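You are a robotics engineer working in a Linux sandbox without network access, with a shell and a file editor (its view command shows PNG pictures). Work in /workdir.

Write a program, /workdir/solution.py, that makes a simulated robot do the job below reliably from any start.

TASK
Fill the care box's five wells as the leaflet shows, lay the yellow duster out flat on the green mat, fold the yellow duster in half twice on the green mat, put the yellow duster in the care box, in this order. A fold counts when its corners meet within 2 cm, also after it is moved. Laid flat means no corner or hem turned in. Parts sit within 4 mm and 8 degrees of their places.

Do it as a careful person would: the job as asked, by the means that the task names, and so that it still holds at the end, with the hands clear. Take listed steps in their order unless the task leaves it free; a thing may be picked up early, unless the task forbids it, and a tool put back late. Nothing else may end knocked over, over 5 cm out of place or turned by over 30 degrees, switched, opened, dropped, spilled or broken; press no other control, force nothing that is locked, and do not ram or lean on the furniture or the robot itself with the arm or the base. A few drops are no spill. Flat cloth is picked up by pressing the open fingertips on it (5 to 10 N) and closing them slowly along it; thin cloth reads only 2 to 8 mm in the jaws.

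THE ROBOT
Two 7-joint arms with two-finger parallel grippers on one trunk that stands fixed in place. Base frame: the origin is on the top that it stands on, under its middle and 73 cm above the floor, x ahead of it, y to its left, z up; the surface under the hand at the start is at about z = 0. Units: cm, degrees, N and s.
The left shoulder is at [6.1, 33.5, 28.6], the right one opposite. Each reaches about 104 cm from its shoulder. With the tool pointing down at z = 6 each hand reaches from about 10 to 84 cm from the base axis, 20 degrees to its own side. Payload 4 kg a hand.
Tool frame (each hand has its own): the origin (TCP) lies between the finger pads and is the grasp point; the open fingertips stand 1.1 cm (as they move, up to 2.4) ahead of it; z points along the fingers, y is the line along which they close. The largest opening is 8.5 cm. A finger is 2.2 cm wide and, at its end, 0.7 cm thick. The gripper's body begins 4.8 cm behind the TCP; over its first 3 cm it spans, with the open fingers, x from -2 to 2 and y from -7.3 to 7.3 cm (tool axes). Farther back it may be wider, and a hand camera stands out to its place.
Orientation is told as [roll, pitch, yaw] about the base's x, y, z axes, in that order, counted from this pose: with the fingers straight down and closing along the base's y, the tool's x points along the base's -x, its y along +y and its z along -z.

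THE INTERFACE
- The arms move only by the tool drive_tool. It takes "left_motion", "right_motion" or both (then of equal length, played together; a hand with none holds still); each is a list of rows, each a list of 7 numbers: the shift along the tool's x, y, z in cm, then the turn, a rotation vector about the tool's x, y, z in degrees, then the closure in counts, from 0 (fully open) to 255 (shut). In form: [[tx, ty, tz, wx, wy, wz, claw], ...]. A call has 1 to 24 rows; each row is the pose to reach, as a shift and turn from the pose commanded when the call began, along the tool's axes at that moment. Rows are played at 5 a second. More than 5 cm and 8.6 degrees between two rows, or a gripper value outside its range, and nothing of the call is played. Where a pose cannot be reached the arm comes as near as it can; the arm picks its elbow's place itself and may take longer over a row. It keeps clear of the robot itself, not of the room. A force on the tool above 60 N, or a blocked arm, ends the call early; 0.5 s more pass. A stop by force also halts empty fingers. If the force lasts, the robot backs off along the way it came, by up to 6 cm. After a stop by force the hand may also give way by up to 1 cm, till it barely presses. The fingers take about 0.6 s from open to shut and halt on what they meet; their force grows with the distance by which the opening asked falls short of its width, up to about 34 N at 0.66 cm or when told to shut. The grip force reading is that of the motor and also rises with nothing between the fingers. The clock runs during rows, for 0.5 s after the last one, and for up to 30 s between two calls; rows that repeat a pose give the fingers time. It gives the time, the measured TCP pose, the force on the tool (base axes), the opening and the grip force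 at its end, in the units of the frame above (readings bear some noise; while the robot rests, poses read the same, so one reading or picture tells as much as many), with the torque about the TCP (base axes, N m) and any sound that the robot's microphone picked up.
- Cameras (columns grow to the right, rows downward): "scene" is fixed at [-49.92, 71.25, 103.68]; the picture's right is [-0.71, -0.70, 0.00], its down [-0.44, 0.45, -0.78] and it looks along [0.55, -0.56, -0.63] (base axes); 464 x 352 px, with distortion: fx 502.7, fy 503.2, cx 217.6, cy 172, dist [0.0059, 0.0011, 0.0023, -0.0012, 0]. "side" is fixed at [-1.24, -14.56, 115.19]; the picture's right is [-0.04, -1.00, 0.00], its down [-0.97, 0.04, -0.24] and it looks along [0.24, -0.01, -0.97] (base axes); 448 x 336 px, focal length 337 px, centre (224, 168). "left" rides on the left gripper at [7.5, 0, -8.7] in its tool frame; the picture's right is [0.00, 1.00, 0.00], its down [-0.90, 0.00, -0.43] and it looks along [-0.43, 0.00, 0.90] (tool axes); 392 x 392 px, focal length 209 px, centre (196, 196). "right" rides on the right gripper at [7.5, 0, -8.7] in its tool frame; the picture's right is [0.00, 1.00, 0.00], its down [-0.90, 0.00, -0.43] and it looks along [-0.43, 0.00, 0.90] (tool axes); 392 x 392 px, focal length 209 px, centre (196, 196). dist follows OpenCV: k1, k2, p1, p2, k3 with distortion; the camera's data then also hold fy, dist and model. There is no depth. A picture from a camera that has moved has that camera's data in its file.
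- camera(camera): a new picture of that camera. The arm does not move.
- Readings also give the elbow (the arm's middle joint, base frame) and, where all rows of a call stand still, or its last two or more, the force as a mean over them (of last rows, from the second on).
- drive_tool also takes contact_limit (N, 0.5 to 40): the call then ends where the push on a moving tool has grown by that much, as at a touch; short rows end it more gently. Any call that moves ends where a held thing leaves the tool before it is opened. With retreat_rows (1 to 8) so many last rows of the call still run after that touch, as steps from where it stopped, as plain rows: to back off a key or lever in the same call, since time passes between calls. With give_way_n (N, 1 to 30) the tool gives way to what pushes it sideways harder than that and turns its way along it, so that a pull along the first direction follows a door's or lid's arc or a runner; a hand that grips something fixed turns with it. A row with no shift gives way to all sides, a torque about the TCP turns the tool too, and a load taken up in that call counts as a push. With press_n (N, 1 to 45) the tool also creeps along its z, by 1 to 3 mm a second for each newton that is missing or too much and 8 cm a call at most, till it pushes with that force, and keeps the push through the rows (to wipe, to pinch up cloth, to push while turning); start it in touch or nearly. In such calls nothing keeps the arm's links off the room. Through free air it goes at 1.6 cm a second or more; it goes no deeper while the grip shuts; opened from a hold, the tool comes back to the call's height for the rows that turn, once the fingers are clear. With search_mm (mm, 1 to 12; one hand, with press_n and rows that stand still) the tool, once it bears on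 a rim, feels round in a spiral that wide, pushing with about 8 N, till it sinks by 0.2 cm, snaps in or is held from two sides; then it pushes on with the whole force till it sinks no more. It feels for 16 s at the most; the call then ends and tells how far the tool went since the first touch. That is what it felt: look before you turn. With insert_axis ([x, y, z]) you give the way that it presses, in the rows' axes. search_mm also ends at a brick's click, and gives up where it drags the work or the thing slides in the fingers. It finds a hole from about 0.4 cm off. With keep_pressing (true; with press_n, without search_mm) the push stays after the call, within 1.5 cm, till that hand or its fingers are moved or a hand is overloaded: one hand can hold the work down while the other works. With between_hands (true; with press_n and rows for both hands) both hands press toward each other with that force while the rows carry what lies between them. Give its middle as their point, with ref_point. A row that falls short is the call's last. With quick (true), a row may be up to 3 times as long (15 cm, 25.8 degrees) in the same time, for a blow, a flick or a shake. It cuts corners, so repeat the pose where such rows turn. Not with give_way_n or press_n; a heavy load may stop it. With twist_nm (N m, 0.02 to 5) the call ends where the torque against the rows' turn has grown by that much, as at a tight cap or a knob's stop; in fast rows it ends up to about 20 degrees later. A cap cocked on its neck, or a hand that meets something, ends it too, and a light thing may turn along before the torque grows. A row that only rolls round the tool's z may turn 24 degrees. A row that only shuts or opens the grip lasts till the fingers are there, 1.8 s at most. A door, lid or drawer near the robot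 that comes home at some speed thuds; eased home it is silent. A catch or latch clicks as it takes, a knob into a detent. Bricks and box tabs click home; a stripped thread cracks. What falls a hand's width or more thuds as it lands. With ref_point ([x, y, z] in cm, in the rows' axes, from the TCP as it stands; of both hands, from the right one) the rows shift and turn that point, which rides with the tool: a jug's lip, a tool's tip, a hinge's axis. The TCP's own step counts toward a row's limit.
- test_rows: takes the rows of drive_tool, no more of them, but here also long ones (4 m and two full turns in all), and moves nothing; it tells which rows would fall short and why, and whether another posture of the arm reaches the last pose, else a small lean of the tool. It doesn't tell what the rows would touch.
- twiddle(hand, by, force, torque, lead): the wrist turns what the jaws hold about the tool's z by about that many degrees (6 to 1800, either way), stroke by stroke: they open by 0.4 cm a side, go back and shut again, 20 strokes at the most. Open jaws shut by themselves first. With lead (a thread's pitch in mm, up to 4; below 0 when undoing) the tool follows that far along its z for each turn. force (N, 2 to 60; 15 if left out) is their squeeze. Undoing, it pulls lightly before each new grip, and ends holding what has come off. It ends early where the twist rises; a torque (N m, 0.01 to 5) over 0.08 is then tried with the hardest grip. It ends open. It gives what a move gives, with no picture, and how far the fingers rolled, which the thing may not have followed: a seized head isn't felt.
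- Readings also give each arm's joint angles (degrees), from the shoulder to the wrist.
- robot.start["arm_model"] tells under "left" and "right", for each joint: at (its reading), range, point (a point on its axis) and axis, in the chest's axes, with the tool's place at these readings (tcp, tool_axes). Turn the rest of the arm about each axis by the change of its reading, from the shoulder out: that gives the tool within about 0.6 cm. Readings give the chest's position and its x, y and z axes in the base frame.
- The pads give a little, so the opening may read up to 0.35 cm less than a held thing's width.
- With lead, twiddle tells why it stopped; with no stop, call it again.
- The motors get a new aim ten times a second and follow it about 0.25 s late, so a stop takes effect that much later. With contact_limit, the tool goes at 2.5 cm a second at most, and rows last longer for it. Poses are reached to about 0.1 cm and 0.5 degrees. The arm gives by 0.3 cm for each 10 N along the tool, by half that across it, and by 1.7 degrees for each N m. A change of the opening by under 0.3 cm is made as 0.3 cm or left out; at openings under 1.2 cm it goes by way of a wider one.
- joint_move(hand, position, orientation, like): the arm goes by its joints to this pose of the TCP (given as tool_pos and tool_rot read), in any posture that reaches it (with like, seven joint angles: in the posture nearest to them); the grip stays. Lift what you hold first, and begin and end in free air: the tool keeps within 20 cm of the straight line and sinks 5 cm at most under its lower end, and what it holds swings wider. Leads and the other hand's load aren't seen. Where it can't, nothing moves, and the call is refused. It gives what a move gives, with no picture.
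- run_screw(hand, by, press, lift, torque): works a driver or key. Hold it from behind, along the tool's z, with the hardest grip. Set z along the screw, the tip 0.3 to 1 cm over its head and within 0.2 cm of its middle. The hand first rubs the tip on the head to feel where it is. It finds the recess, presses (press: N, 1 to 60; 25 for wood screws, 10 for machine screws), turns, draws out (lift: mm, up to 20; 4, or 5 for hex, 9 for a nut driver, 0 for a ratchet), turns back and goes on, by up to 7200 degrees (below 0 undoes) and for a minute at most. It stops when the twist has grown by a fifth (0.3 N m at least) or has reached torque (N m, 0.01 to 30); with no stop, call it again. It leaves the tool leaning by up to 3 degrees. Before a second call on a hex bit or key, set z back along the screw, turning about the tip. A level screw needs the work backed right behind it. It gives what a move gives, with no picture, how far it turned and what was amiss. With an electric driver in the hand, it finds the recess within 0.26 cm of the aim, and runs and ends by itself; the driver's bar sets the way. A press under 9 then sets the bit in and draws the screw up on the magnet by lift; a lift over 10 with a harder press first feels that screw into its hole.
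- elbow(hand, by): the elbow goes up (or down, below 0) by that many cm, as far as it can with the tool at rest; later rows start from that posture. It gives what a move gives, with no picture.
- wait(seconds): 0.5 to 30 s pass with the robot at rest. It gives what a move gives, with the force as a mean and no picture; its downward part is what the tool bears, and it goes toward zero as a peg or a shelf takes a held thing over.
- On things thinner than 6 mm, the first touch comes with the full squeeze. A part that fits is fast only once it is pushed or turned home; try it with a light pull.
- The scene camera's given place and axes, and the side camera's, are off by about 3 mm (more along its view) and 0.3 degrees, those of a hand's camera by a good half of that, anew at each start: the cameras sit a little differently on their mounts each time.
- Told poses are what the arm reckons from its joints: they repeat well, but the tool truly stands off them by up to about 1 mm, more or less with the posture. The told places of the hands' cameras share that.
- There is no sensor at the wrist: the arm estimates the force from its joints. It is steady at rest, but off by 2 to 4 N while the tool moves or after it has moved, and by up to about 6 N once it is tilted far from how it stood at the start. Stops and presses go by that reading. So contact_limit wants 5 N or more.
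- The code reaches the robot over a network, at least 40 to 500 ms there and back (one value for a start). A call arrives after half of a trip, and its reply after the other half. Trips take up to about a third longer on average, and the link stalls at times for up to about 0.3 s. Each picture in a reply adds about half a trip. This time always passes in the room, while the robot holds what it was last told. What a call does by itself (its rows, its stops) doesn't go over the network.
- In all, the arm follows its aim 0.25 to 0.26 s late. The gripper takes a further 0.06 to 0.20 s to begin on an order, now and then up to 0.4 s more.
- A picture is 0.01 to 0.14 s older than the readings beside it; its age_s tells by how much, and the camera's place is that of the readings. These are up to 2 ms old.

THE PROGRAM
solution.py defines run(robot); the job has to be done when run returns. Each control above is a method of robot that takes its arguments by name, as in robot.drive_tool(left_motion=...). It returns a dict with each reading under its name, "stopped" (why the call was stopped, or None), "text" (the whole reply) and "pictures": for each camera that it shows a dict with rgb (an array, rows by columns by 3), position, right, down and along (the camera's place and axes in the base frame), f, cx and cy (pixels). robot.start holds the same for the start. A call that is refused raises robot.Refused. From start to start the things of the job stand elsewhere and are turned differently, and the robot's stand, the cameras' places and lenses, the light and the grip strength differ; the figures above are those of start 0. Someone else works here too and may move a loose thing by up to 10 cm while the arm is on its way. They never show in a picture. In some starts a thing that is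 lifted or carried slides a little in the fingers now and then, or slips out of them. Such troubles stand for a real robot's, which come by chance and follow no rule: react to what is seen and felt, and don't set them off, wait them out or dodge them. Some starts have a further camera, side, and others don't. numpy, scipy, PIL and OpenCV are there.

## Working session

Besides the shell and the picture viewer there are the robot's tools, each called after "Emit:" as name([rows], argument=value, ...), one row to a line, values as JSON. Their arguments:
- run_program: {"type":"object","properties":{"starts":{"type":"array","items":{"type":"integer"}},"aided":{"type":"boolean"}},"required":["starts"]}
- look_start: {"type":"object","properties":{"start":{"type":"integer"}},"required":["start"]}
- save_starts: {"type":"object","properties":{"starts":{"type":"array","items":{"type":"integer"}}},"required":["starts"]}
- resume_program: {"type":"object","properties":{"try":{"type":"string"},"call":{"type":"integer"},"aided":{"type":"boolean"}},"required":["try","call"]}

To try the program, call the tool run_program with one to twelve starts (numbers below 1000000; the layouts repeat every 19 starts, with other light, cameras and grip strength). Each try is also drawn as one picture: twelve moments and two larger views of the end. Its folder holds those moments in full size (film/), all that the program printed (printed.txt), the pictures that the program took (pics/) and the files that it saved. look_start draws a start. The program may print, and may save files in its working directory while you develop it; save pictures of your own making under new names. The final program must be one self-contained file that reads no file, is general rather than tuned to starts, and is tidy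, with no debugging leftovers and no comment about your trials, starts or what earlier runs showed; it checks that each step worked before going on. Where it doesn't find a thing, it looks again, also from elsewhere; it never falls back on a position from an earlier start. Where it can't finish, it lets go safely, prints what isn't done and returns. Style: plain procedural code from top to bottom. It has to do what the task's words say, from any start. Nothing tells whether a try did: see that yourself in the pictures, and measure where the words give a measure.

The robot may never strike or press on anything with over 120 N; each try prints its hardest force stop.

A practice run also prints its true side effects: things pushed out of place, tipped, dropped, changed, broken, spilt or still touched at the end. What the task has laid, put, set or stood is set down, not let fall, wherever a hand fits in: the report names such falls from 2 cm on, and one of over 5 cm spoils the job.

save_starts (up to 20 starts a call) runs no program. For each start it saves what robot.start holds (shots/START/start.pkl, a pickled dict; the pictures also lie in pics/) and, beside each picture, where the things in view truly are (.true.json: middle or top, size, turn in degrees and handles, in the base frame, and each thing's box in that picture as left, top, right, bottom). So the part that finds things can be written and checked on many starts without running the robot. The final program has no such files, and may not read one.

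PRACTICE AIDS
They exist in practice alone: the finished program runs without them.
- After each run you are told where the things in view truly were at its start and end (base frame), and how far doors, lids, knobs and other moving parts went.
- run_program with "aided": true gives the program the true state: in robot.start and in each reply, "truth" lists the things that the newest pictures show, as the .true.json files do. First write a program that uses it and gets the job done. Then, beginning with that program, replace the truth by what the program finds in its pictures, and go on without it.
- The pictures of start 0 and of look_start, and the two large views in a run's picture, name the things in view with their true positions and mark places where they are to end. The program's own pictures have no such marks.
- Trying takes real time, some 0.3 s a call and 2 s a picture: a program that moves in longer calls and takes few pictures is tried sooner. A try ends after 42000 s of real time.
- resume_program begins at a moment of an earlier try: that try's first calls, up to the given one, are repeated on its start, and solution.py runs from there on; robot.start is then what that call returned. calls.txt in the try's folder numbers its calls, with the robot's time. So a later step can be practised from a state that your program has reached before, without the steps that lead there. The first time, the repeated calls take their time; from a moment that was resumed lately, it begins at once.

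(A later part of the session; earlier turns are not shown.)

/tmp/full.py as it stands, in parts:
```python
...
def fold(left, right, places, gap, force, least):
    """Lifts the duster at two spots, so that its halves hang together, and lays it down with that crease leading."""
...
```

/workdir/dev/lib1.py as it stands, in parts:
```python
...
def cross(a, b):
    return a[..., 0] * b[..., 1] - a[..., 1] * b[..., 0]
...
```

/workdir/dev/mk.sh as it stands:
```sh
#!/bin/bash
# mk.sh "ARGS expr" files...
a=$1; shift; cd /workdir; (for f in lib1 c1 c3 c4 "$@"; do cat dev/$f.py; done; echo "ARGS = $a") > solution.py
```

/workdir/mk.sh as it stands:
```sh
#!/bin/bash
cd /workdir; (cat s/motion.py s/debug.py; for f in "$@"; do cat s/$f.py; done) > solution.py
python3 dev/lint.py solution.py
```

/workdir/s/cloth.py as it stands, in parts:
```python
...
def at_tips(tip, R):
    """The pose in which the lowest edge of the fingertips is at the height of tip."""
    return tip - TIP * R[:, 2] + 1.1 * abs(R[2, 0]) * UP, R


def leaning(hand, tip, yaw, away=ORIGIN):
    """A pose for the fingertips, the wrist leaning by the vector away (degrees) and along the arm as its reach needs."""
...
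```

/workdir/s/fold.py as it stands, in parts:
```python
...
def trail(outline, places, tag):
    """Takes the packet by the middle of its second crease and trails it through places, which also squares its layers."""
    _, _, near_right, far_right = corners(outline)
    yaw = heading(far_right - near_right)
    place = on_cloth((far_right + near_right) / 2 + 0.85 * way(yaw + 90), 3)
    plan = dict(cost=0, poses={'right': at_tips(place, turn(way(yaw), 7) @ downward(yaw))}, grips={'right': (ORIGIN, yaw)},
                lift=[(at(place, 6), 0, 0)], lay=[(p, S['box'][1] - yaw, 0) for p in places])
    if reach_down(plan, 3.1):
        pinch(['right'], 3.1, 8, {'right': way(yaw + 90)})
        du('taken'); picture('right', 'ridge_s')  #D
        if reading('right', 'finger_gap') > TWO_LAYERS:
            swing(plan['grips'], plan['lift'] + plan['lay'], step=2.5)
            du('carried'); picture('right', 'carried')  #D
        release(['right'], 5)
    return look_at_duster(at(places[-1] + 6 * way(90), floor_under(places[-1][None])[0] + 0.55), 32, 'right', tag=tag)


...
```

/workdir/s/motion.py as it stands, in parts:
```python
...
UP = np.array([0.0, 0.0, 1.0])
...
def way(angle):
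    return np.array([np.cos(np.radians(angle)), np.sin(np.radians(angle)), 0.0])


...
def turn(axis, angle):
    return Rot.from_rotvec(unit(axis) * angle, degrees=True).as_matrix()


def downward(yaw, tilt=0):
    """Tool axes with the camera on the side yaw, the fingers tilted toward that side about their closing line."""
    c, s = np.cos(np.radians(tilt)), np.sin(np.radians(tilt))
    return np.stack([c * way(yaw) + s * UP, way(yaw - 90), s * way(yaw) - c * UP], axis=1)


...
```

```bash
cd /workdir; cat s/cloth.py
```

```text
# ---------------------------------------------------------------- seeing the duster

SIDE = 31.2                                 # of the duster
NEAREST = 15.0                              # hanging cloth is clear of the robot's feet from here on
THIN, TWO_LAYERS = 0.1, 0.34                # the least that the jaws read on it
CELL, PACE = 0.2, 0.25                      # grain of a top view; step along an outline


def on_mat(x, y, z=0):
    return S['mat'][0] + turn(UP, S['mat'][1]) @ [x, y, z]


def on_cloth(place, layers=1):
    return at(place, floor_under(place[None])[0] + 0.25 * layers - 0.1)


def yellow(rgb):
    r, g, b = np.moveaxis(blur(rgb, 0.8), -1, 0)
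    excess = (r + g) / 2 - b
    purity = excess / (r + 10)
    core = (purity > 0.45) & (g > 0.65 * r) & (g < 1.05 * r) & (excess > 40)
    if core.sum() < 50:
        return core
    return (r > 0.97 * g) & (g > 0.65 * r) & ((excess > 0.5 * np.median(excess[core])) | (purity > 0.42) & (excess > 25))


def trace(pic, centre, z=0.4):
    """The duster in a picture: its outline counterclockwise, how creased it looks along that, and whether all is in view."""
    steps = np.arange(-44, 44, CELL)
    places = np.stack(np.meshgrid(centre[0] + steps, centre[1] + steps, [z], indexing='ij'), axis=-1)[:, :, 0]
    uv = project(pic, places)
    rgb, shown = sample(pic['rgb'].astype(np.float32), uv), sample(pic['open'], uv) > 0.9
    mask = cv2.morphologyEx((yellow(rgb) & shown).astype(np.uint8), cv2.MORPH_CLOSE, np.ones((3, 3)))
    loop = max(cv2.findContours(mask, cv2.RETR_EXTERNAL, cv2.CHAIN_APPROX_NONE)[0], key=cv2.contourArea, default=None)
    if loop is None or cv2.contourArea(loop) * CELL ** 2 < 60:
        return None
    inner = cv2.erode(cv2.drawContours(np.zeros_like(mask), [loop], 0, 1, -1), np.ones((5, 5))).astype(np.float32)

    def local_mean(image, cm):
        return blur(image * inner, cm / CELL) / (blur(inner, cm / CELL) + 1e-6)

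    tone = np.log(rgb + 25)
    creases = local_mean(sum(np.abs(local_mean(t, 0.3) - local_mean(t, 1.2)) for t in (tone[..., 1], tone[..., 2])), 2)
    cells = tuple(loop[::-1, 0, ::-1].T)
    line = ndimage.gaussian_filter1d(np.column_stack([places[cells], creases[cells]]), 1.5, axis=0, mode='wrap')
    line = line if area(line) > 0 else line[::-1]
    run = np.cumsum(np.linalg.norm((line - np.roll(line, 1, 0))[:, :2], axis=1))
    line = np.stack([np.interp(np.arange(0, run[-1], PACE), run, column, period=run[-1]) for column in line.T], axis=1)
    return dict(outline=line[:, :3] * [1, 1, 0], creases=line[:, 3], whole=cv2.erode(shown * np.uint8(1), np.ones((5, 5)))[cells].all())


def area(outline):
    return float(np.sum(outline[:, 0] * np.roll(outline[:, 1], -1) - outline[:, 1] * np.roll(outline[:, 0], -1)) / 2)


def bends(outline, near, far):
    """At each point of an outline: the inner angle between the stretches near to far cm either way, and its middle heading."""
    back, on = (np.roll(outline, s * int(far / PACE), 0) - np.roll(outline, s * int(near / PACE), 0) for s in (1, -1))
    angle = np.degrees(np.arctan2(np.cross(on, back)[:, 2], (on * back).sum(axis=1))) % 360
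    return angle, np.degrees(np.arctan2(on[:, 1], on[:, 0])) + angle / 2


def tips(outline):
    angle = bends(outline, 0, 2)[0]
    return np.flatnonzero((angle == ndimage.minimum_filter1d(angle, 21, mode='wrap')) & (angle < 145))


def rectangle(outline):
    """The least rectangle round an outline: its middle, its yaw, its depth along that and its width."""
    yaw = (cv2.minAreaRect(outline[:, :2].astype(np.float32))[2] + 45) % 90 - 45
    local = outline @ turn(UP, yaw)
    return turn(UP, yaw) @ (local.max(axis=0) + local.min(axis=0)) / 2, yaw, *np.ptp(local, axis=0)[:2]


def corners(outline):
    """Where the lines along an outline's four sides meet: far left, near left, near right, far right."""
    ends = np.linalg.norm(frame(*rectangle(outline), 0, 99)[:, None] - outline, axis=2).argmin(axis=1)
    lines = []
    for a, b in zip(np.roll(ends, 1), ends):
        run = outline[(a + np.arange(10, max((b - a) % len(outline) - 10, 12))) % len(outline), :2]
        normal = np.linalg.svd(run - run.mean(axis=0))[2][1]
        lines.append([*normal, -normal @ run.mean(axis=0)])
    meets = np.cross(lines, np.roll(lines, -1, 0))
    return meets / (meets[:, 2:] + 1e-9) * [1, 1, 0]


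def measures(outline):
    """An outline's sides (far, left, near, right), and how far it stays from each of their corners."""
    points = corners(outline)
    return np.linalg.norm(points - np.roll(points, 1, 0), axis=1), np.linalg.norm(points[:, None] - outline, axis=2).min(axis=1)


def lies_on_mat(outline):
    return np.abs((outline - S['mat'][0]) @ turn(UP, S['mat'][1]))[:, :2].max() < 21


def stand_by(hand):
    """Takes a hand off the mat."""
    if hand == 'left':
        park(hand)
    else:
        travel(hand, leaning(hand, at([24, S['mat'][0][1] - 36], 24), 0))


def look_at_duster(centre, height=52, hand='left', tag='look'):
    """The whole duster from above. Looks from other places till it is in view."""
    z, elsewhere = max(centre[2], 0.4), [on_mat(-4, 26), on_mat(0, 0), on_mat(2, -30), on_mat(10, 24), on_mat(-16, 40)]
    for attempt in range(8):
        stand_by(other(hand))
        pose = eye_pose(hand, at(centre, height), 0, 8)
        shape = pose and travel(hand, pose) and trace(picture(hand, tag), centre, z)
        if shape and (shape['whole'] or attempt > 2):
            du(tag); log('area %.0f' % area(shape['outline']), 'sides, cuts', *(m.round(1) for m in measures(shape['outline'])))  #D
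            for either in HANDS:
                straighten(either)
            return shape
        log('LOOK AGAIN', centre, bool(pose), bool(shape))  #D
        centre = rectangle(shape['outline'])[0] if shape else elsewhere[attempt % len(elsewhere)]
        hand, height = 'left' if centre[1] > on_mat(0, -20)[1] else 'right', min(height + 10, 52)
    raise Failed('the duster is nowhere to be seen')


# ---------------------------------------------------------------- holding cloth

def at_tips(tip, R):
    """The pose in which the lowest edge of the fingertips is at the height of tip."""
    return tip - TIP * R[:, 2] + 1.1 * abs(R[2, 0]) * UP, R


def leaning(hand, tip, yaw, away=ORIGIN):
    """A pose for the fingertips, the wrist leaning by the vector away (degrees) and along the arm as its reach needs."""
    base = Rot.from_rotvec(np.cross(UP, away), degrees=True).as_matrix() @ downward(yaw)
    side, best = np.cross(tip - SHOULDER[hand], UP), (-np.inf, None)
    for angle in sorted(range(-44, 70, 2), key=abs):
        pose = at_tips(tip, turn(side, angle) @ base)
        best = max(best, (slack(hand, *pose), pose), key=lambda b: b[0])
        if best[0] > 1:
            break
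    return best[1]


def limbs(hand, p, R):
    """Balls (x, y, z, radius) that cover a hand, its camera and its arm."""
    local = np.array([[0, 1.6, 0, 1.6], [0, -1.6, 0, 1.6], [0, 3.5, -5.5, 2.8], [0, -3.5, -5.5, 2.8], [7.5, 0, -10.5, 3.4],
                      *([0, 0, -z, 4.4] for z in (10, 15, 20, 25, WRIST))])
    q = np.radians(posture(hand, p, R)[0])
    wrist = p - WRIST * R[:, 2]
    elbow = SHOULDER[hand] + UPPER_ARM * (np.sin(q[1]) * way(heading(wrist - SHOULDER[hand])) + np.cos(q[1]) * UP)
    return np.vstack([np.column_stack([p + local[:, :3] @ R.T, local[:, 3]]), np.linspace([*wrist, 4.6], [*elbow, 5], 6)[1:],
                      np.linspace([*elbow, 5], [*SHOULDER[hand], 5.5], 7)[1:]])


def hold_poses(hand, grip, keys, slant=0):
    """A hand's poses for keys (middle, spin, widening) of a pair of hands; grip is its (offset from their middle, yaw).

    The right wrist leans to the right by slant degrees at least.
    """
    offset, yaw = grip
    span, poses = 2 * np.linalg.norm(offset), []
    for middle, spin, more in keys:
        out = turn(UP, spin) @ offset * 2 / max(span, 1)
        tip = middle + out * (span + more) / 2
        across = max(slant, np.clip(1.8 * (tip[1] - 12), 0, 36) * np.clip((tip[2] - 1.2) / 7, 0, 1) * out[0] ** 2) * (hand == 'right')
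        poses.append(leaning(hand, tip, yaw + spin, out * np.clip(1.5 * (25 - span - more), 0, 19) + across * way(-90)))
    return poses


def pinch_choices(hand, spot, middle, keys, points):
    """The ways, as (cost, pose, yaw, balls), for a hand to pinch at a spot and to follow keys.

    A spot is a place, a closing line, how strictly that is meant, and any shifts that the hand is to make there.
    """
    place, closing, strictness, *shifts = spot
    choices = []
    for yaw in closing + 90 + np.arange(0, 360, 15):
        cost = strictness * abs(wrap(2 * (yaw - closing - 90))) / 2
        later = hold_poses(hand, (at(place - middle, 0), yaw), keys) if cost < 100 else None
        if later is None or any(slack(hand, *pose) < 0 or clearance(*pose, 4, points) < 0.5 for pose in later):
            continue
        rolls = [posture(hand, *pose)[0][6] for pose in later]
        for tilt in (0, 8, -8, 16, -16, 24, -24, 32, -32, 40):
            p, R = at_tips(place, downward(yaw, tilt))
            roll = np.array([posture(hand, p, R)[0][6]] + rolls)
            if (np.abs(np.diff(roll)).max(initial=0) < 170
                    and all(min(slack(hand, p + shift + z * UP, R) for z in (0, 7)) >= 0 and clearance(p + shift, R, 5, points) > 0.5
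                            for shift in [ORIGIN] + shifts)):
                strain = abs(tilt) + 0.04 * np.abs(roll).max() + 0.5 * max(0, np.abs(roll).max() - 130)
                choices.append((cost + strain, (p, R), yaw, [limbs(hand, *pose) for pose in [(p, R)] + later]))
    return sorted(choices, key=lambda choice: choice[0])[:70]


def pinch_plans(spots, lift, lay, margin=5):
    """Ways for one hand or both to pinch at spots and to follow the keys of lift and lay clear of each other.

    The cheapest comes first; each of the others has a wrist turned differently.
    """
    middle, points = np.mean([spot[0] for spot in spots.values()], axis=0), obstacles()
    choices = [pinch_choices(hand, spot, middle, [lift[-1], lay[-1]], points) for hand, spot in spots.items()]
    if not all(choices):
        return
    costs = sum(np.meshgrid(*([choice[0] for choice in c] for c in choices), indexing='ij'))
    yaws = np.array(np.meshgrid(*([choice[2] for choice in c] for c in choices), indexing='ij'))
    if len(choices) == 2:
        a, b = (np.array([choice[3] for choice in c]) for c in choices)
        room = np.array([(np.linalg.norm(balls[:, :, None, :3] - b[:, :, None, :, :3], axis=-1)
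                          - balls[:, :, None, 3] - b[:, :, None, :, 3]).min(axis=(1, 2, 3)) for balls in a])
        costs = costs + np.where(room < 1.5, np.inf, 8 * np.maximum(0, margin - room))
    for _ in range(4):
        if costs.min() < np.inf:
            best = {hand: c[k] for hand, c, k in zip(spots, choices, np.unravel_index(np.argmin(costs), costs.shape))}
            yield dict(cost=costs.min(), lift=lift, lay=lay, poses={hand: choice[1] for hand, choice in best.items()},
                       grips={hand: (at(spots[hand][0] - middle, 0), choice[2]) for hand, choice in best.items()})
            costs[np.all([np.abs(wrap(y - choice[2])) < 40 for y, choice in zip(yaws, best.values())], axis=0)] = np.inf


def reach_down(plan, gap):
    """Sets the fingertips just above the cloth, if the arms can follow the whole plan. Returns whether it did."""
    poses = plan['poses']
    log('GRIPS', *(p + TIP * R[:, 2] for p, R in poses.values()), 'cost %.0f spin %.0f' % (plan['cost'], plan['lift'][-1][1]), *[(round(wrap(g[1])), round(np.degrees(np.arcsin(poses[h][1][2, 0])))) for h, g in plan['grips'].items()])  #D
    ways = {}
    for hand, (p, R) in poses.items():
        beside = p + 9 * UP + unit(SHOULDER[hand] * [0, 1, 0]) * 10 * (len(poses) - 1)
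        path = next(ways_to(hand, (beside if slack(hand, beside, R) > 0 else p + 9 * UP, R)), None)
        if path is None:
            return False
        ways[hand] = path[:-1] + [(p + 6 * UP, R, claw(gap))]
    return (reachable({hand: path + [poses[hand]] + hold_poses(hand, plan['grips'][hand], plan['lift'])
                       + hold_poses(hand, plan['grips'][hand], plan['lay'], plan.get('slant', 0)) for hand, path in ways.items()})
            and move(ways, hold=2) and move({hand: [(p + 0.3 * UP, R)] for hand, (p, R) in poses.items()}, step=2.5))


def first_reached(plans, gap):
    return next((plan for plan in plans if reach_down(plan, gap)), None)


def pinch(hands, gap, force, pinning=None):
    """Presses the open fingertips on the cloth, shuts them along it and lifts a little.

    With pinning, a direction for each hand, the finger on that side stays where it is and the other sweeps up to it.
    """
    for wait in (3, 0, 0):
        shares = [0] * wait + list(np.linspace(0, 1, 7)[1:]) + [1]
        closures = [claw(gap * (1 - f)) for f in shares[:-2]] + [SHUT] * 2
        if play({hand: [(S['aim'][hand][0] + f * gap / 2 * (pinning[hand] if pinning else 0), S['aim'][hand][1], c)
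                        for f, c in zip(shares, closures)] for hand in hands}, press_n=force):
            break
        gap = max(reading(hand, 'finger_gap') for hand in hands)
    pinched = [reading(hand, 'finger_gap') for hand in hands]  #D
    play({hand: [(measured(hand)[0] + z * UP, S['aim'][hand][1], SHUT) for z in (0.2, 0.2, 0.7, 1.4, 2.2, 2.2)] for hand in hands})
    log('pinched', pinched, [reading(hand, 'finger_gap') for hand in hands], 'gap %.1f F %.0f' % (gap, force))  #D


def holds_cloth(hands):
    return all(reading(hand, 'finger_gap') > THIN for hand in hands)


def release(hands, gap=4.5):
    play({hand: [(p - min(s, 3) * R[:, 2] + max(s - 3, 0) * UP, R, claw(gap)) for s in (0, 0, 0, 1, 3, 6, 10)]
          for hand, (p, R) in S['aim'].items() if hand in hands})


def take_cloth(poses, centre, gap, force, least=1.5 * THIN):
    """Pinches the cloth in each hand; one that finds too little tries again nearer to centre. Returns whether all hold some."""
    pinch(list(poses), gap, force)
    for hand, (p, R) in poses.items():
        for attempt in (1, 2, 3):
            if reading(hand, 'finger_gap') < least:
                stay([hand], [SHUT] + [claw(gap + 0.3 * attempt)] * 3, [-1.2, -1.2, -1.2, 0.5])
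                move({hand: [(p + 0.4 * attempt * way(heading(centre - p - TIP * R[:, 2])) + 0.3 * UP, R)]}, step=1)
                pinch([hand], gap + 0.3 * attempt, force + 2)
    if holds_cloth(poses):
        return True
    release(list(poses))
    return False


def swing(grips, keys, step=4.5, slant=0, **options):
    """Takes the hands through keys (middle, spin, widening), also if one loses the cloth. Returns whether they got through."""
    fine = [keys[0]]
    for a, b in zip(keys, keys[1:]):
        count = int(np.ceil(max(np.linalg.norm(b[0] - a[0]) / 9, abs(b[1] - a[1]) / 20, abs(b[2] - a[2]) / 6, 0.1)))
        fine += [[u + (v - u) * (k + 1) / count for u, v in zip(a, b)] for k in range(count)]
    ways = {hand: hold_poses(hand, grip, fine, slant) for hand, grip in grips.items()}
    for _ in range(3):
        if move(ways, step=step, **options):
            return True
        if 'left the tool' not in S['last']['text'] or 'contact_limit' in options:
            break
        nearest = np.argmin(sum(np.linalg.norm([p - S['aim'][hand][0] for p, R in ways[hand]], axis=1) for hand in ways))
        ways = {hand: path[nearest:] for hand, path in ways.items()}
    return False


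def lift_keys(start, top, spin, more=0):
    """Keys from the table up to top, turning by spin on the way."""
    return [(at(start, 8), 0, 0), (at(0.7 * start + 0.3 * top, 0.75 * top[2] + 1), 0.3 * spin, 0),
            (at(0.3 * start + 0.7 * top, top[2] + 1), 0.7 * spin, more), (top, spin, more)]


def lay_way(end, toward, length, run):
    """Places through which the top of a hanging cloth goes, so that its lower hem trails and it comes to lie straight."""
    return [at(end - s * way(toward), z) for s, z in ((run, length + 2.5), (run - 1, length + 0.9), (run - 9, length - 1.5), (3.5, 2.6), (0, 1.1))]


def lay_plans(spots, places, spin, more=0, margin=5):
    start = np.mean([spot[0] for spot in spots.values()], axis=0)
    return pinch_plans(spots, lift_keys(start, places[0], spin, more), [(place, spin, more) for place in places[1:]], margin)


def lay(grips, keys, slant=0):
    """Draws the hanging cloth down onto the table."""
    if not swing(grips, keys, 3.2, slant):
        swing(grips, keys[-1:], 3.2)


# ---------------------------------------------------------------- spreading the duster

def tip_spot(outline, index):
    """A place for a pinch just inside a point of the outline, and the heading inward there."""
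    angle, inward = (values[index] for values in bends(outline, 0.75, 4))
    depth = np.clip(1.7 / np.sin(np.radians(min(angle, 180)) / 2), 1.9, 3)
    return on_cloth(outline[index] + depth * way(inward)), inward


def hem_spot(outline, index, sense, depth, strictness):
    """A spot for a pinch across the edge that leaves a point of the outline counterclockwise (sense 1) or clockwise.

    It lies beyond where that edge gets straight, because a corner that is turned in stays so once it has been squeezed.
    """
    angle = bends(outline, 0.75, 4)[0][index]
    if angle < 65:
        place, inward = tip_spot(outline, index)
        return place, inward, 0.3
    edge = outline[(index + sense * np.arange(48)) % len(outline)]
    depths = [sense * np.cross(unit(edge[k + 25] - edge[k]), edge[:k + 26] - edge[k])[:, 2] for k in range(22)]
    first = next((k for k, d in enumerate(depths) if np.abs(d[k:]).max() < 0.4 and d[0] >= 0.07 * k), 0)
    run = edge[first + 4:first + 20]
    along = unit(run[-4:].mean(axis=0) - run[:4].mean(axis=0))
    inward = sense * np.cross(UP, along)
    start = run.mean(axis=0) + along * (along @ (edge[first] - run.mean(axis=0)))
    aside = 2.3 if first > 2 or angle > 100 else np.clip(1.7 + depth / np.tan(np.radians(angle)), 1.7, 3)
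    return on_cloth(start + aside * along + depth * inward), heading(inward), strictness


def thin_ends(shape):
    """Points of the outline that stand out and look like one layer; the best first."""
    outline = shape['outline']
    merit = np.linalg.norm(outline - outline.mean(axis=0), axis=1) - 200 * shape['creases']
    merit -= [max([0] + [9 - dist(point, place) for place in S['held']]) for point in outline]
    peaks = np.flatnonzero(merit == ndimage.maximum_filter1d(merit, 41, mode='wrap'))
    near = [min(tips(outline), key=lambda k: dist(outline[k], outline[peak]), default=peak) for peak in peaks]
    return [k if dist(outline[k], outline[peak]) < 3 else peak
            for _, k, peak in sorted(zip(-merit[peaks], near, peaks))]


def leave_hem(hands, toward):
    """Opens the jaws on a hem that they have laid. If they are square to it they first tip it outward."""
    square = holds_cloth(hands) and all(abs(S['aim'][hand][1][:, 1] @ way(toward)) > 0.9 for hand in hands)
    tipping = turn(way(toward - 90), 25 * square)
    move({hand: [at_tips(at(p + TIP * R[:, 2], 1.05), tipping @ R)] for hand, (p, R) in S['aim'].items() if hand in hands}, step=0.7)
    out = tipping @ way(toward) * square
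    play({hand: [(p + gap / 2 * out + z * UP, R, claw(gap)) for gap, z in zip([1.5, 3] + [4.5] * 6, (0, 0, 0, 0, 1, 3, 6, 10))]
          for hand, (p, R) in S['aim'].items() if hand in hands})


def drag_out(shape):
    """Hangs the duster from one point and trails it across the mat, so that a corner comes last. Returns whether it did."""
    outline = shape['outline']
    places = [on_mat(2, y, z) for y, z in ((33, 45), (25, 41), (14, 32), (-10, 3), (-13, 2.3))]
    for index in thin_ends(shape)[:4]:
        spots = [hem_spot(outline, index, sense, 2.3, 0.5) for sense in (1, -1)]
        plans = [dict(plan, cost=plan['cost'] + extra) for spot in spots for spin, extra in ((wrap(90 - spot[1]), 0), (0, 25))
                 for plan in lay_plans({'left': spot}, places, spin)]
        plan = first_reached(sorted(plans, key=lambda plan: plan['cost'])[:5], 3.6)
        if plan:
            S.update(held=[outline[index]], trail=90, repeats=0)
            if not take_cloth(plan['poses'], outline.mean(axis=0), 3.6, 7):
                return False
            swing(plan['grips'], plan['lift'], hold=1)
            lay(plan['grips'], plan['lay'])
            leave_hem(['left'], -90)
            S['held'] = [places[-1]]
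            return True
    return False


def hem_pairs(shape):
    """Stretches (cost, from, to) of the outline that may be a hem, with a corner at one end at least; the likeliest first."""
    outline, count, ends = shape['outline'], len(shape['outline']), tips(shape['outline'])
    doubt = 100 * shape['creases'] + 10
    doubt[ends] += np.minimum(0.3 * np.abs(bends(outline, 0, 2)[0][ends] - 100), 9) - 10
    depth = outline @ way(S['trail'])
    doubt[ends] -= 4 * (depth[ends] > depth.max() - 3)
    pairs = set()
    for a in ends:
        for sense in (1, -1):
            options = []
            for steps in range(int(14 / PACE), min(int(40 / PACE), count // 2)):
                run = (a + sense * np.arange(steps + 1)) % count
                b, chord = run[-1], outline[run[-1]] - outline[a]
                span = np.linalg.norm(chord)
                if 15 < span < 33.5 and (b in ends or steps % 6 == 0):
                    bulge = sense * np.cross(outline[run] - outline[a], chord / span)[:, 2]
                    held = sum(any(dist(outline[k], place) < 7 for place in S['held']) for k in (a, b))
                    parallel = abs(chord @ way(S['trail'])) < 0.5 * span
                    cost = (doubt[a] + doubt[b] + 0.5 * min(doubt[a], doubt[b]) + 3 * bulge.max() - 3 * bulge.min()
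                            + max(0, 30.5 - span) + (0, 0, 12)[held] + 5 * S['repeats'] * parallel * (span < 29.5)
                            + 15 * sum(dist(outline[k], place) < 5 for k in (a, b) for place in S['missed']))
                    options.append((round(cost, 1), *(a, b)[::sense]))
            pairs.update(sorted(options)[:1])
    return sorted(pairs)


def hem_plans(outline, a, b, depth):
    """The ways for both hands to take a stretch of the outline and to lay the duster out behind it, the stretch leading."""
    out = heading(outline[b] - outline[a]) - 90
    spots = [hem_spot(outline, k, sense, depth, 0.8 if area(outline) > 0.55 * SIDE ** 2 else 0.5) for k, sense in ((a, 1), (b, -1))]
    span = dist(spots[0][0], spots[1][0])
    length = float(np.hypot(27.7, max(0, 27 - span)))
    for toward, (right, left) in ((0, spots), (180, spots[::-1])):
        spin = wrap(toward - out)
        x = max(on_mat(13.5, 0)[0], NEAREST + length + 9) if toward == 0 else max(on_mat(-13.5, 0)[0], NEAREST + 6)
        places = lay_way(at([x, on_mat(0, max(span, 24) / 2 - 14)[1]], 0), toward, length, length + 9)
        for plan in lay_plans({'left': left, 'right': right}, places, spin) if abs(spin) < 125 else ():
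            yield dict(plan, cost=plan['cost'] + 0.1 * abs(spin), span=span, toward=toward, ends=outline[[a, b]])


def draw_taut(plan):
    """Moves the left hand away from the right one till the cloth pulls on that. Returns by how much."""
    top, spin, _ = plan['lift'][-1]
    most, rest = 33 - plan['span'], reading('right', 'wrist_force')[1]
    p, R = measured('left')
    for _ in range(3):
        done = swing({'left': plan['grips']['left']}, [(top + most / 2 * way(90), spin, most)], step=0.5, contact_limit=5)
        pull = reading('right', 'wrist_force')[1] - rest
        log('pull %.1f' % pull, [reading(h, 'finger_gap') for h in HANDS])  #D
        if done or pull > 1.3 or not holds_cloth(HANDS):
            break
    after = measured('left')
    more = (after[0] + TIP * after[1][:, 2] - p - TIP * R[:, 2])[1]
    log('taut %.1f -> %.1f' % (plan['span'], plan['span'] + more))  #D
    return more - 0.8


def wipe(strokes, force, widening=0):
    """Slides each hand's pressed fingertips along its stroke (place, shift). Returns whether the arms could."""
    spots = {hand: (on_cloth(place), heading(shift), 2 if widening else 0.3, shift) for hand, (place, shift) in strokes.items()}
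    keys = [(at(spots['left'][0] + spots['right'][0], 16) / 2, 0, 0)]
    if not first_reached(pinch_plans(spots, keys, keys), 1.3):
        return False
    shares = [0, 0, *np.linspace(0, 1, 10), 1, 1]
    play({hand: [(S['aim'][hand][0] + f * shift - 0.15 * max(0, f * widening - 2.7) * UP, S['aim'][hand][1], claw(1.3 + f * widening))
                 for f in shares] for hand, (_, shift) in strokes.items()}, press_n=force)
    play({hand: [(measured(hand)[0] + z * UP, R, S['claw'][hand]) for z in (1, 3, 6, 10)] for hand, (p, R) in S['aim'].items()})
    return True


def corner_stroke(outline, index, inset, length):
    points = corners(outline)
    out = unit(points[index] - points.mean(axis=0))
    return points[index] - inset * out, length * out


def smooth_corners(outline):
    """Strokes the corners flat, two at a time: the inner finger stays, the outer one slides out over the corner."""
    insets = np.maximum(5.5, 2 * measures(outline)[1] + 1.5)
    for pair in ((0, 3), (1, 2)):
        wipe({hand: corner_stroke(outline, k, insets[k], 2.75) for hand, k in zip(HANDS, pair)}, 4, 5.5)


def unroll(outline, index):
    """Draws the duster away from a corner that is tucked under, pressing on that so that the mat holds it back."""
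    cut, hand = measures(outline)[1][index], HANDS[index // 2]
    place, shift = corner_stroke(outline, index, cut + 1.1, -min(2 * cut + 1.5, 6.5))
    for inset in (3, 6, 9):
        strokes = {hand: (place, shift), other(hand): (corner_stroke(outline, index - 2, inset, 0)[0], shift)}
        if wipe({either: strokes[either] for either in HANDS}, 5):
            break


def slide_onto_mat(outline):
    """Draws the flat duster toward the middle of the mat by its two leading corners."""
    shift = 0.8 * (S['mat'][0] - corners(outline).mean(axis=0))
    for inset in (2.5, 5, 8):
        if wipe({hand: (corner_stroke(outline, k, inset, 0)[0], shift) for hand, k in zip(HANDS, (0, 3) if shift[0] > 0 else (1, 2))}, 5):
            break


def lay_out(shape, gap, force, inset):
    """Lifts the duster by its likeliest hem, draws that taut and lays the rest out behind it. Returns whether it did."""
    outline, plans = shape['outline'], []
    for cost, a, b in hem_pairs(shape)[:5]:
        if sum(rank < cost for rank, plan in plans) < 6:
            plans += [(cost + 0.08 * plan['cost'], plan) for plan in hem_plans(outline, a, b, gap / 2 + inset)]
    plan = first_reached((plan for _, plan in sorted(plans, key=lambda p: p[0])[:12]), gap)
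    if plan is None:
        return False
    log('LAY span %.1f to %d' % (plan['span'], plan['toward']), 'var', gap, force, inset)  #D
    if not take_cloth(plan['poses'], outline.mean(axis=0), gap, force):
        S['missed'] += list(plan['ends'])
        return False
    swing(plan['grips'], plan['lift'], hold=2)
    more = draw_taut(plan) if plan['span'] < 26.8 and holds_cloth(HANDS) else np.clip(27.9 - plan['span'], 0.2, 0.6)
    du('hang')  #D
    lay(plan['grips'], [(at(place, max(place[2], 2.3)) + more / 2 * way(90), spin, more) for place, spin, _ in plan['lay']])
    du('laid')  #D
    leave_hem(HANDS, plan['toward'])
    S.update(held=[measured(hand)[0] for hand in HANDS], trail=plan['toward'] + 180, missed=[],
             repeats=(S['repeats'] if abs(plan['lift'][-1][1]) < 40 else 0) + 1)
    return True


def flatten(shape, allowance):
    """Smooths a duster that is nearly flat, and mends what little is left. Returns how it lies then and whether that will do."""
    for attempt in range(7):
        outline = shape['outline']
        sides, cuts = measures(outline)
        even = attempt > 0 and sides.min() > 30.1 - allowance and area(outline) > 945 - 25 * allowance
        square = cuts.max() < 0.9 + allowance / 2
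        if even and square and lies_on_mat(outline):
            return shape, True
        if sides.min() < 28.5 or area(outline) < 905 or attempt == 6:
            break
        if even and square:
            log('SLIDE')  #D
            slide_onto_mat(outline)
        elif attempt in (1, 3) and not square:
            log('UNROLL', cuts.argmax())  #D
            unroll(outline, cuts.argmax())
        elif attempt in (0, 2, 4):
            smooth_corners(outline)
        else:
            break
        shape = look_at_duster(on_mat(0, 0), tag='smooth')
    return shape, False


def spread(shape):
    """Lays the duster out flat on the mat. Returns its outline.

    Where a lay brings no gain the jaws had several layers, so the next one takes another bite.
    """
    S.update(missed=[], repeats=0)
    bites = ((4.2, 7, 0.3), (2.8, 5, 0), (3, 4, 1.2))
    lays = stalls = smoothings = 0
    for _ in range(24):
        if area(shape['outline']) > 905 and measures(shape['outline'])[0].min() > 28.5:
            shape, flat = flatten(shape, min(0.2 * smoothings, 0.8))
            if flat:
                return shape['outline']
            smoothings += 1
        if time.time() - T0 > LIMIT: raise Failed('time')  #D
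        share = area(shape['outline']) / SIDE ** 2
        hang = share < 0.45 and lays % 4 == 0 or len(S['missed']) > 4
        done = drag_out(shape) if hang else lay_out(shape, *(bites[stalls % 3] if share < 0.7 else (4.2, 7, -0.1)))
        if not done:
            S['missed'] += [ORIGIN]
        elif hang:
            S['missed'] = []
        lays = lays + done if share < 0.45 else 1
        shape = look_at_duster(on_mat(2, 5 * hang) if done else rectangle(shape['outline'])[0], tag='op')
        stalls = 0 if hang or area(shape['outline']) / SIDE ** 2 > share + 0.15 else stalls + 1
    raise Failed('the duster does not come to lie flat')
```

```bash
cd /workdir; cat dev/mock4.py; ls runs | tail -15; ls bak
```

```text
# folds and stow on ideal outlines
exec(open('/workdir/dev/mock3.py').read().split("if __name__=='__main__':\n    os.makedirs('/tmp/m3'")[0])
os.makedirs('/tmp/m3',exist_ok=True); os.chdir('/tmp/m3'); os.system('rm -f log.txt')
seen=set(); G['TWO_LAYERS']=0.15
for n in range(19):
    r=setup(n)
    if tuple(S['mat'][0]) in seen: continue
    seen.add(tuple(S['mat'][0])); log('====',n,S['mat'][0]); print('====',S['mat'][0]); S.update(trail=0)
    V.update(inset=.9,tilt=-6)
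    r.cloth=frame(on_mat(4.6,-3),0,15.6,31.2,.4,.25); o=fold_once(frame(on_mat(0,0),4,31,31,0,.25))['outline']
    r.cloth=frame(on_mat(4.6,4.5),0,15.6,15.6,.4,.25); o=fold_again(o)['outline']
    r.cloth=frame(on_mat(4.6,-11),0,15.6,15.6,.4,.25)
    for k in 'CB': o=trail(o,[on_mat(4.6,y,z) for y,z in WAYS[k]],'t')['outline']
    r.cloth=frame(in_box([3.1,0,0]),0,15.6,15.6,1.4,.25); trail(o,[in_box([3.1, y, z]) for y, z in ((10, 8), (0, 7), (-4, 4), (-6, 2.4))],'s')
044_start48
044_start51
044_start55
045_start57
045_start58
045_start59
045_start60
045_start61
045_start62
045_start63
045_start64
045_start65
045_start66
045_start67
045_start68
s_044
s_045
s_045b
```

```bash
cd /workdir; python3 - <<'E'
import re
s=open('s/fold.py').read()
s=s.replace("poses={'right': at_tips(place, turn(way(yaw), 7) @ downward(yaw))}","poses={'right': leaning('right', place, yaw, 7 * way(yaw - 90))}")
open('s/fold.py','w').write(s)
E
./mk.sh vision places models parts cloth fold main x10; python3 dev/mock4.py 2>&1 | tail -30; python3 - <<'E'
import numpy as np
exec(open('/workdir/s/motion.py').read())
print(turn(way(0),7)@downward(0)); print(Rot.from_rotvec(np.cross(UP, 7*way(-90)), degrees=True).as_matrix() @ downward(0))
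E
```

```text
==== [39.5  8.5  0. ]
==== [39.5 13.5  0. ]
==== [39.5 23.5  0. ]
==== [39.5 33.5  0. ]
ROOM 0.35537444914272953 71.30000000000038
ROOM 1.431697112169438 83.10000000000049
ROOM 1.431697112169438 85.30000000000051
ROOM 1.181203487263959 91.70000000000059
==== [34.5 28.5  0. ]
ROOM 0.18988502577124677 70.30000000000037
ROOM 1.0201826604979418 72.40000000000039
ROOM 1.1934057198153978 73.7000000000004
ROOM 1.1934057198153978 76.90000000000043
ROOM 0.3922818371445338 90.30000000000057
ROOM 0.33887992426108404 106.80000000000076
==== [34.5 18.5  0. ]
==== [39.5 18.5  0. ]
[[ 1.00000000e+00  6.12323400e-17  0.00000000e+00]
 [ 0.00000000e+00 -9.92546152e-01  1.21869343e-01]
 [ 0.00000000e+00 -1.21869343e-01 -9.92546152e-01]]
[[ 1.00000000e+00  6.07759234e-17 -7.46234507e-18]
 [ 4.56416577e-19 -9.92546152e-01  1.21869343e-01]
 [-7.46234507e-18 -1.21869343e-01 -9.92546152e-01]]
```

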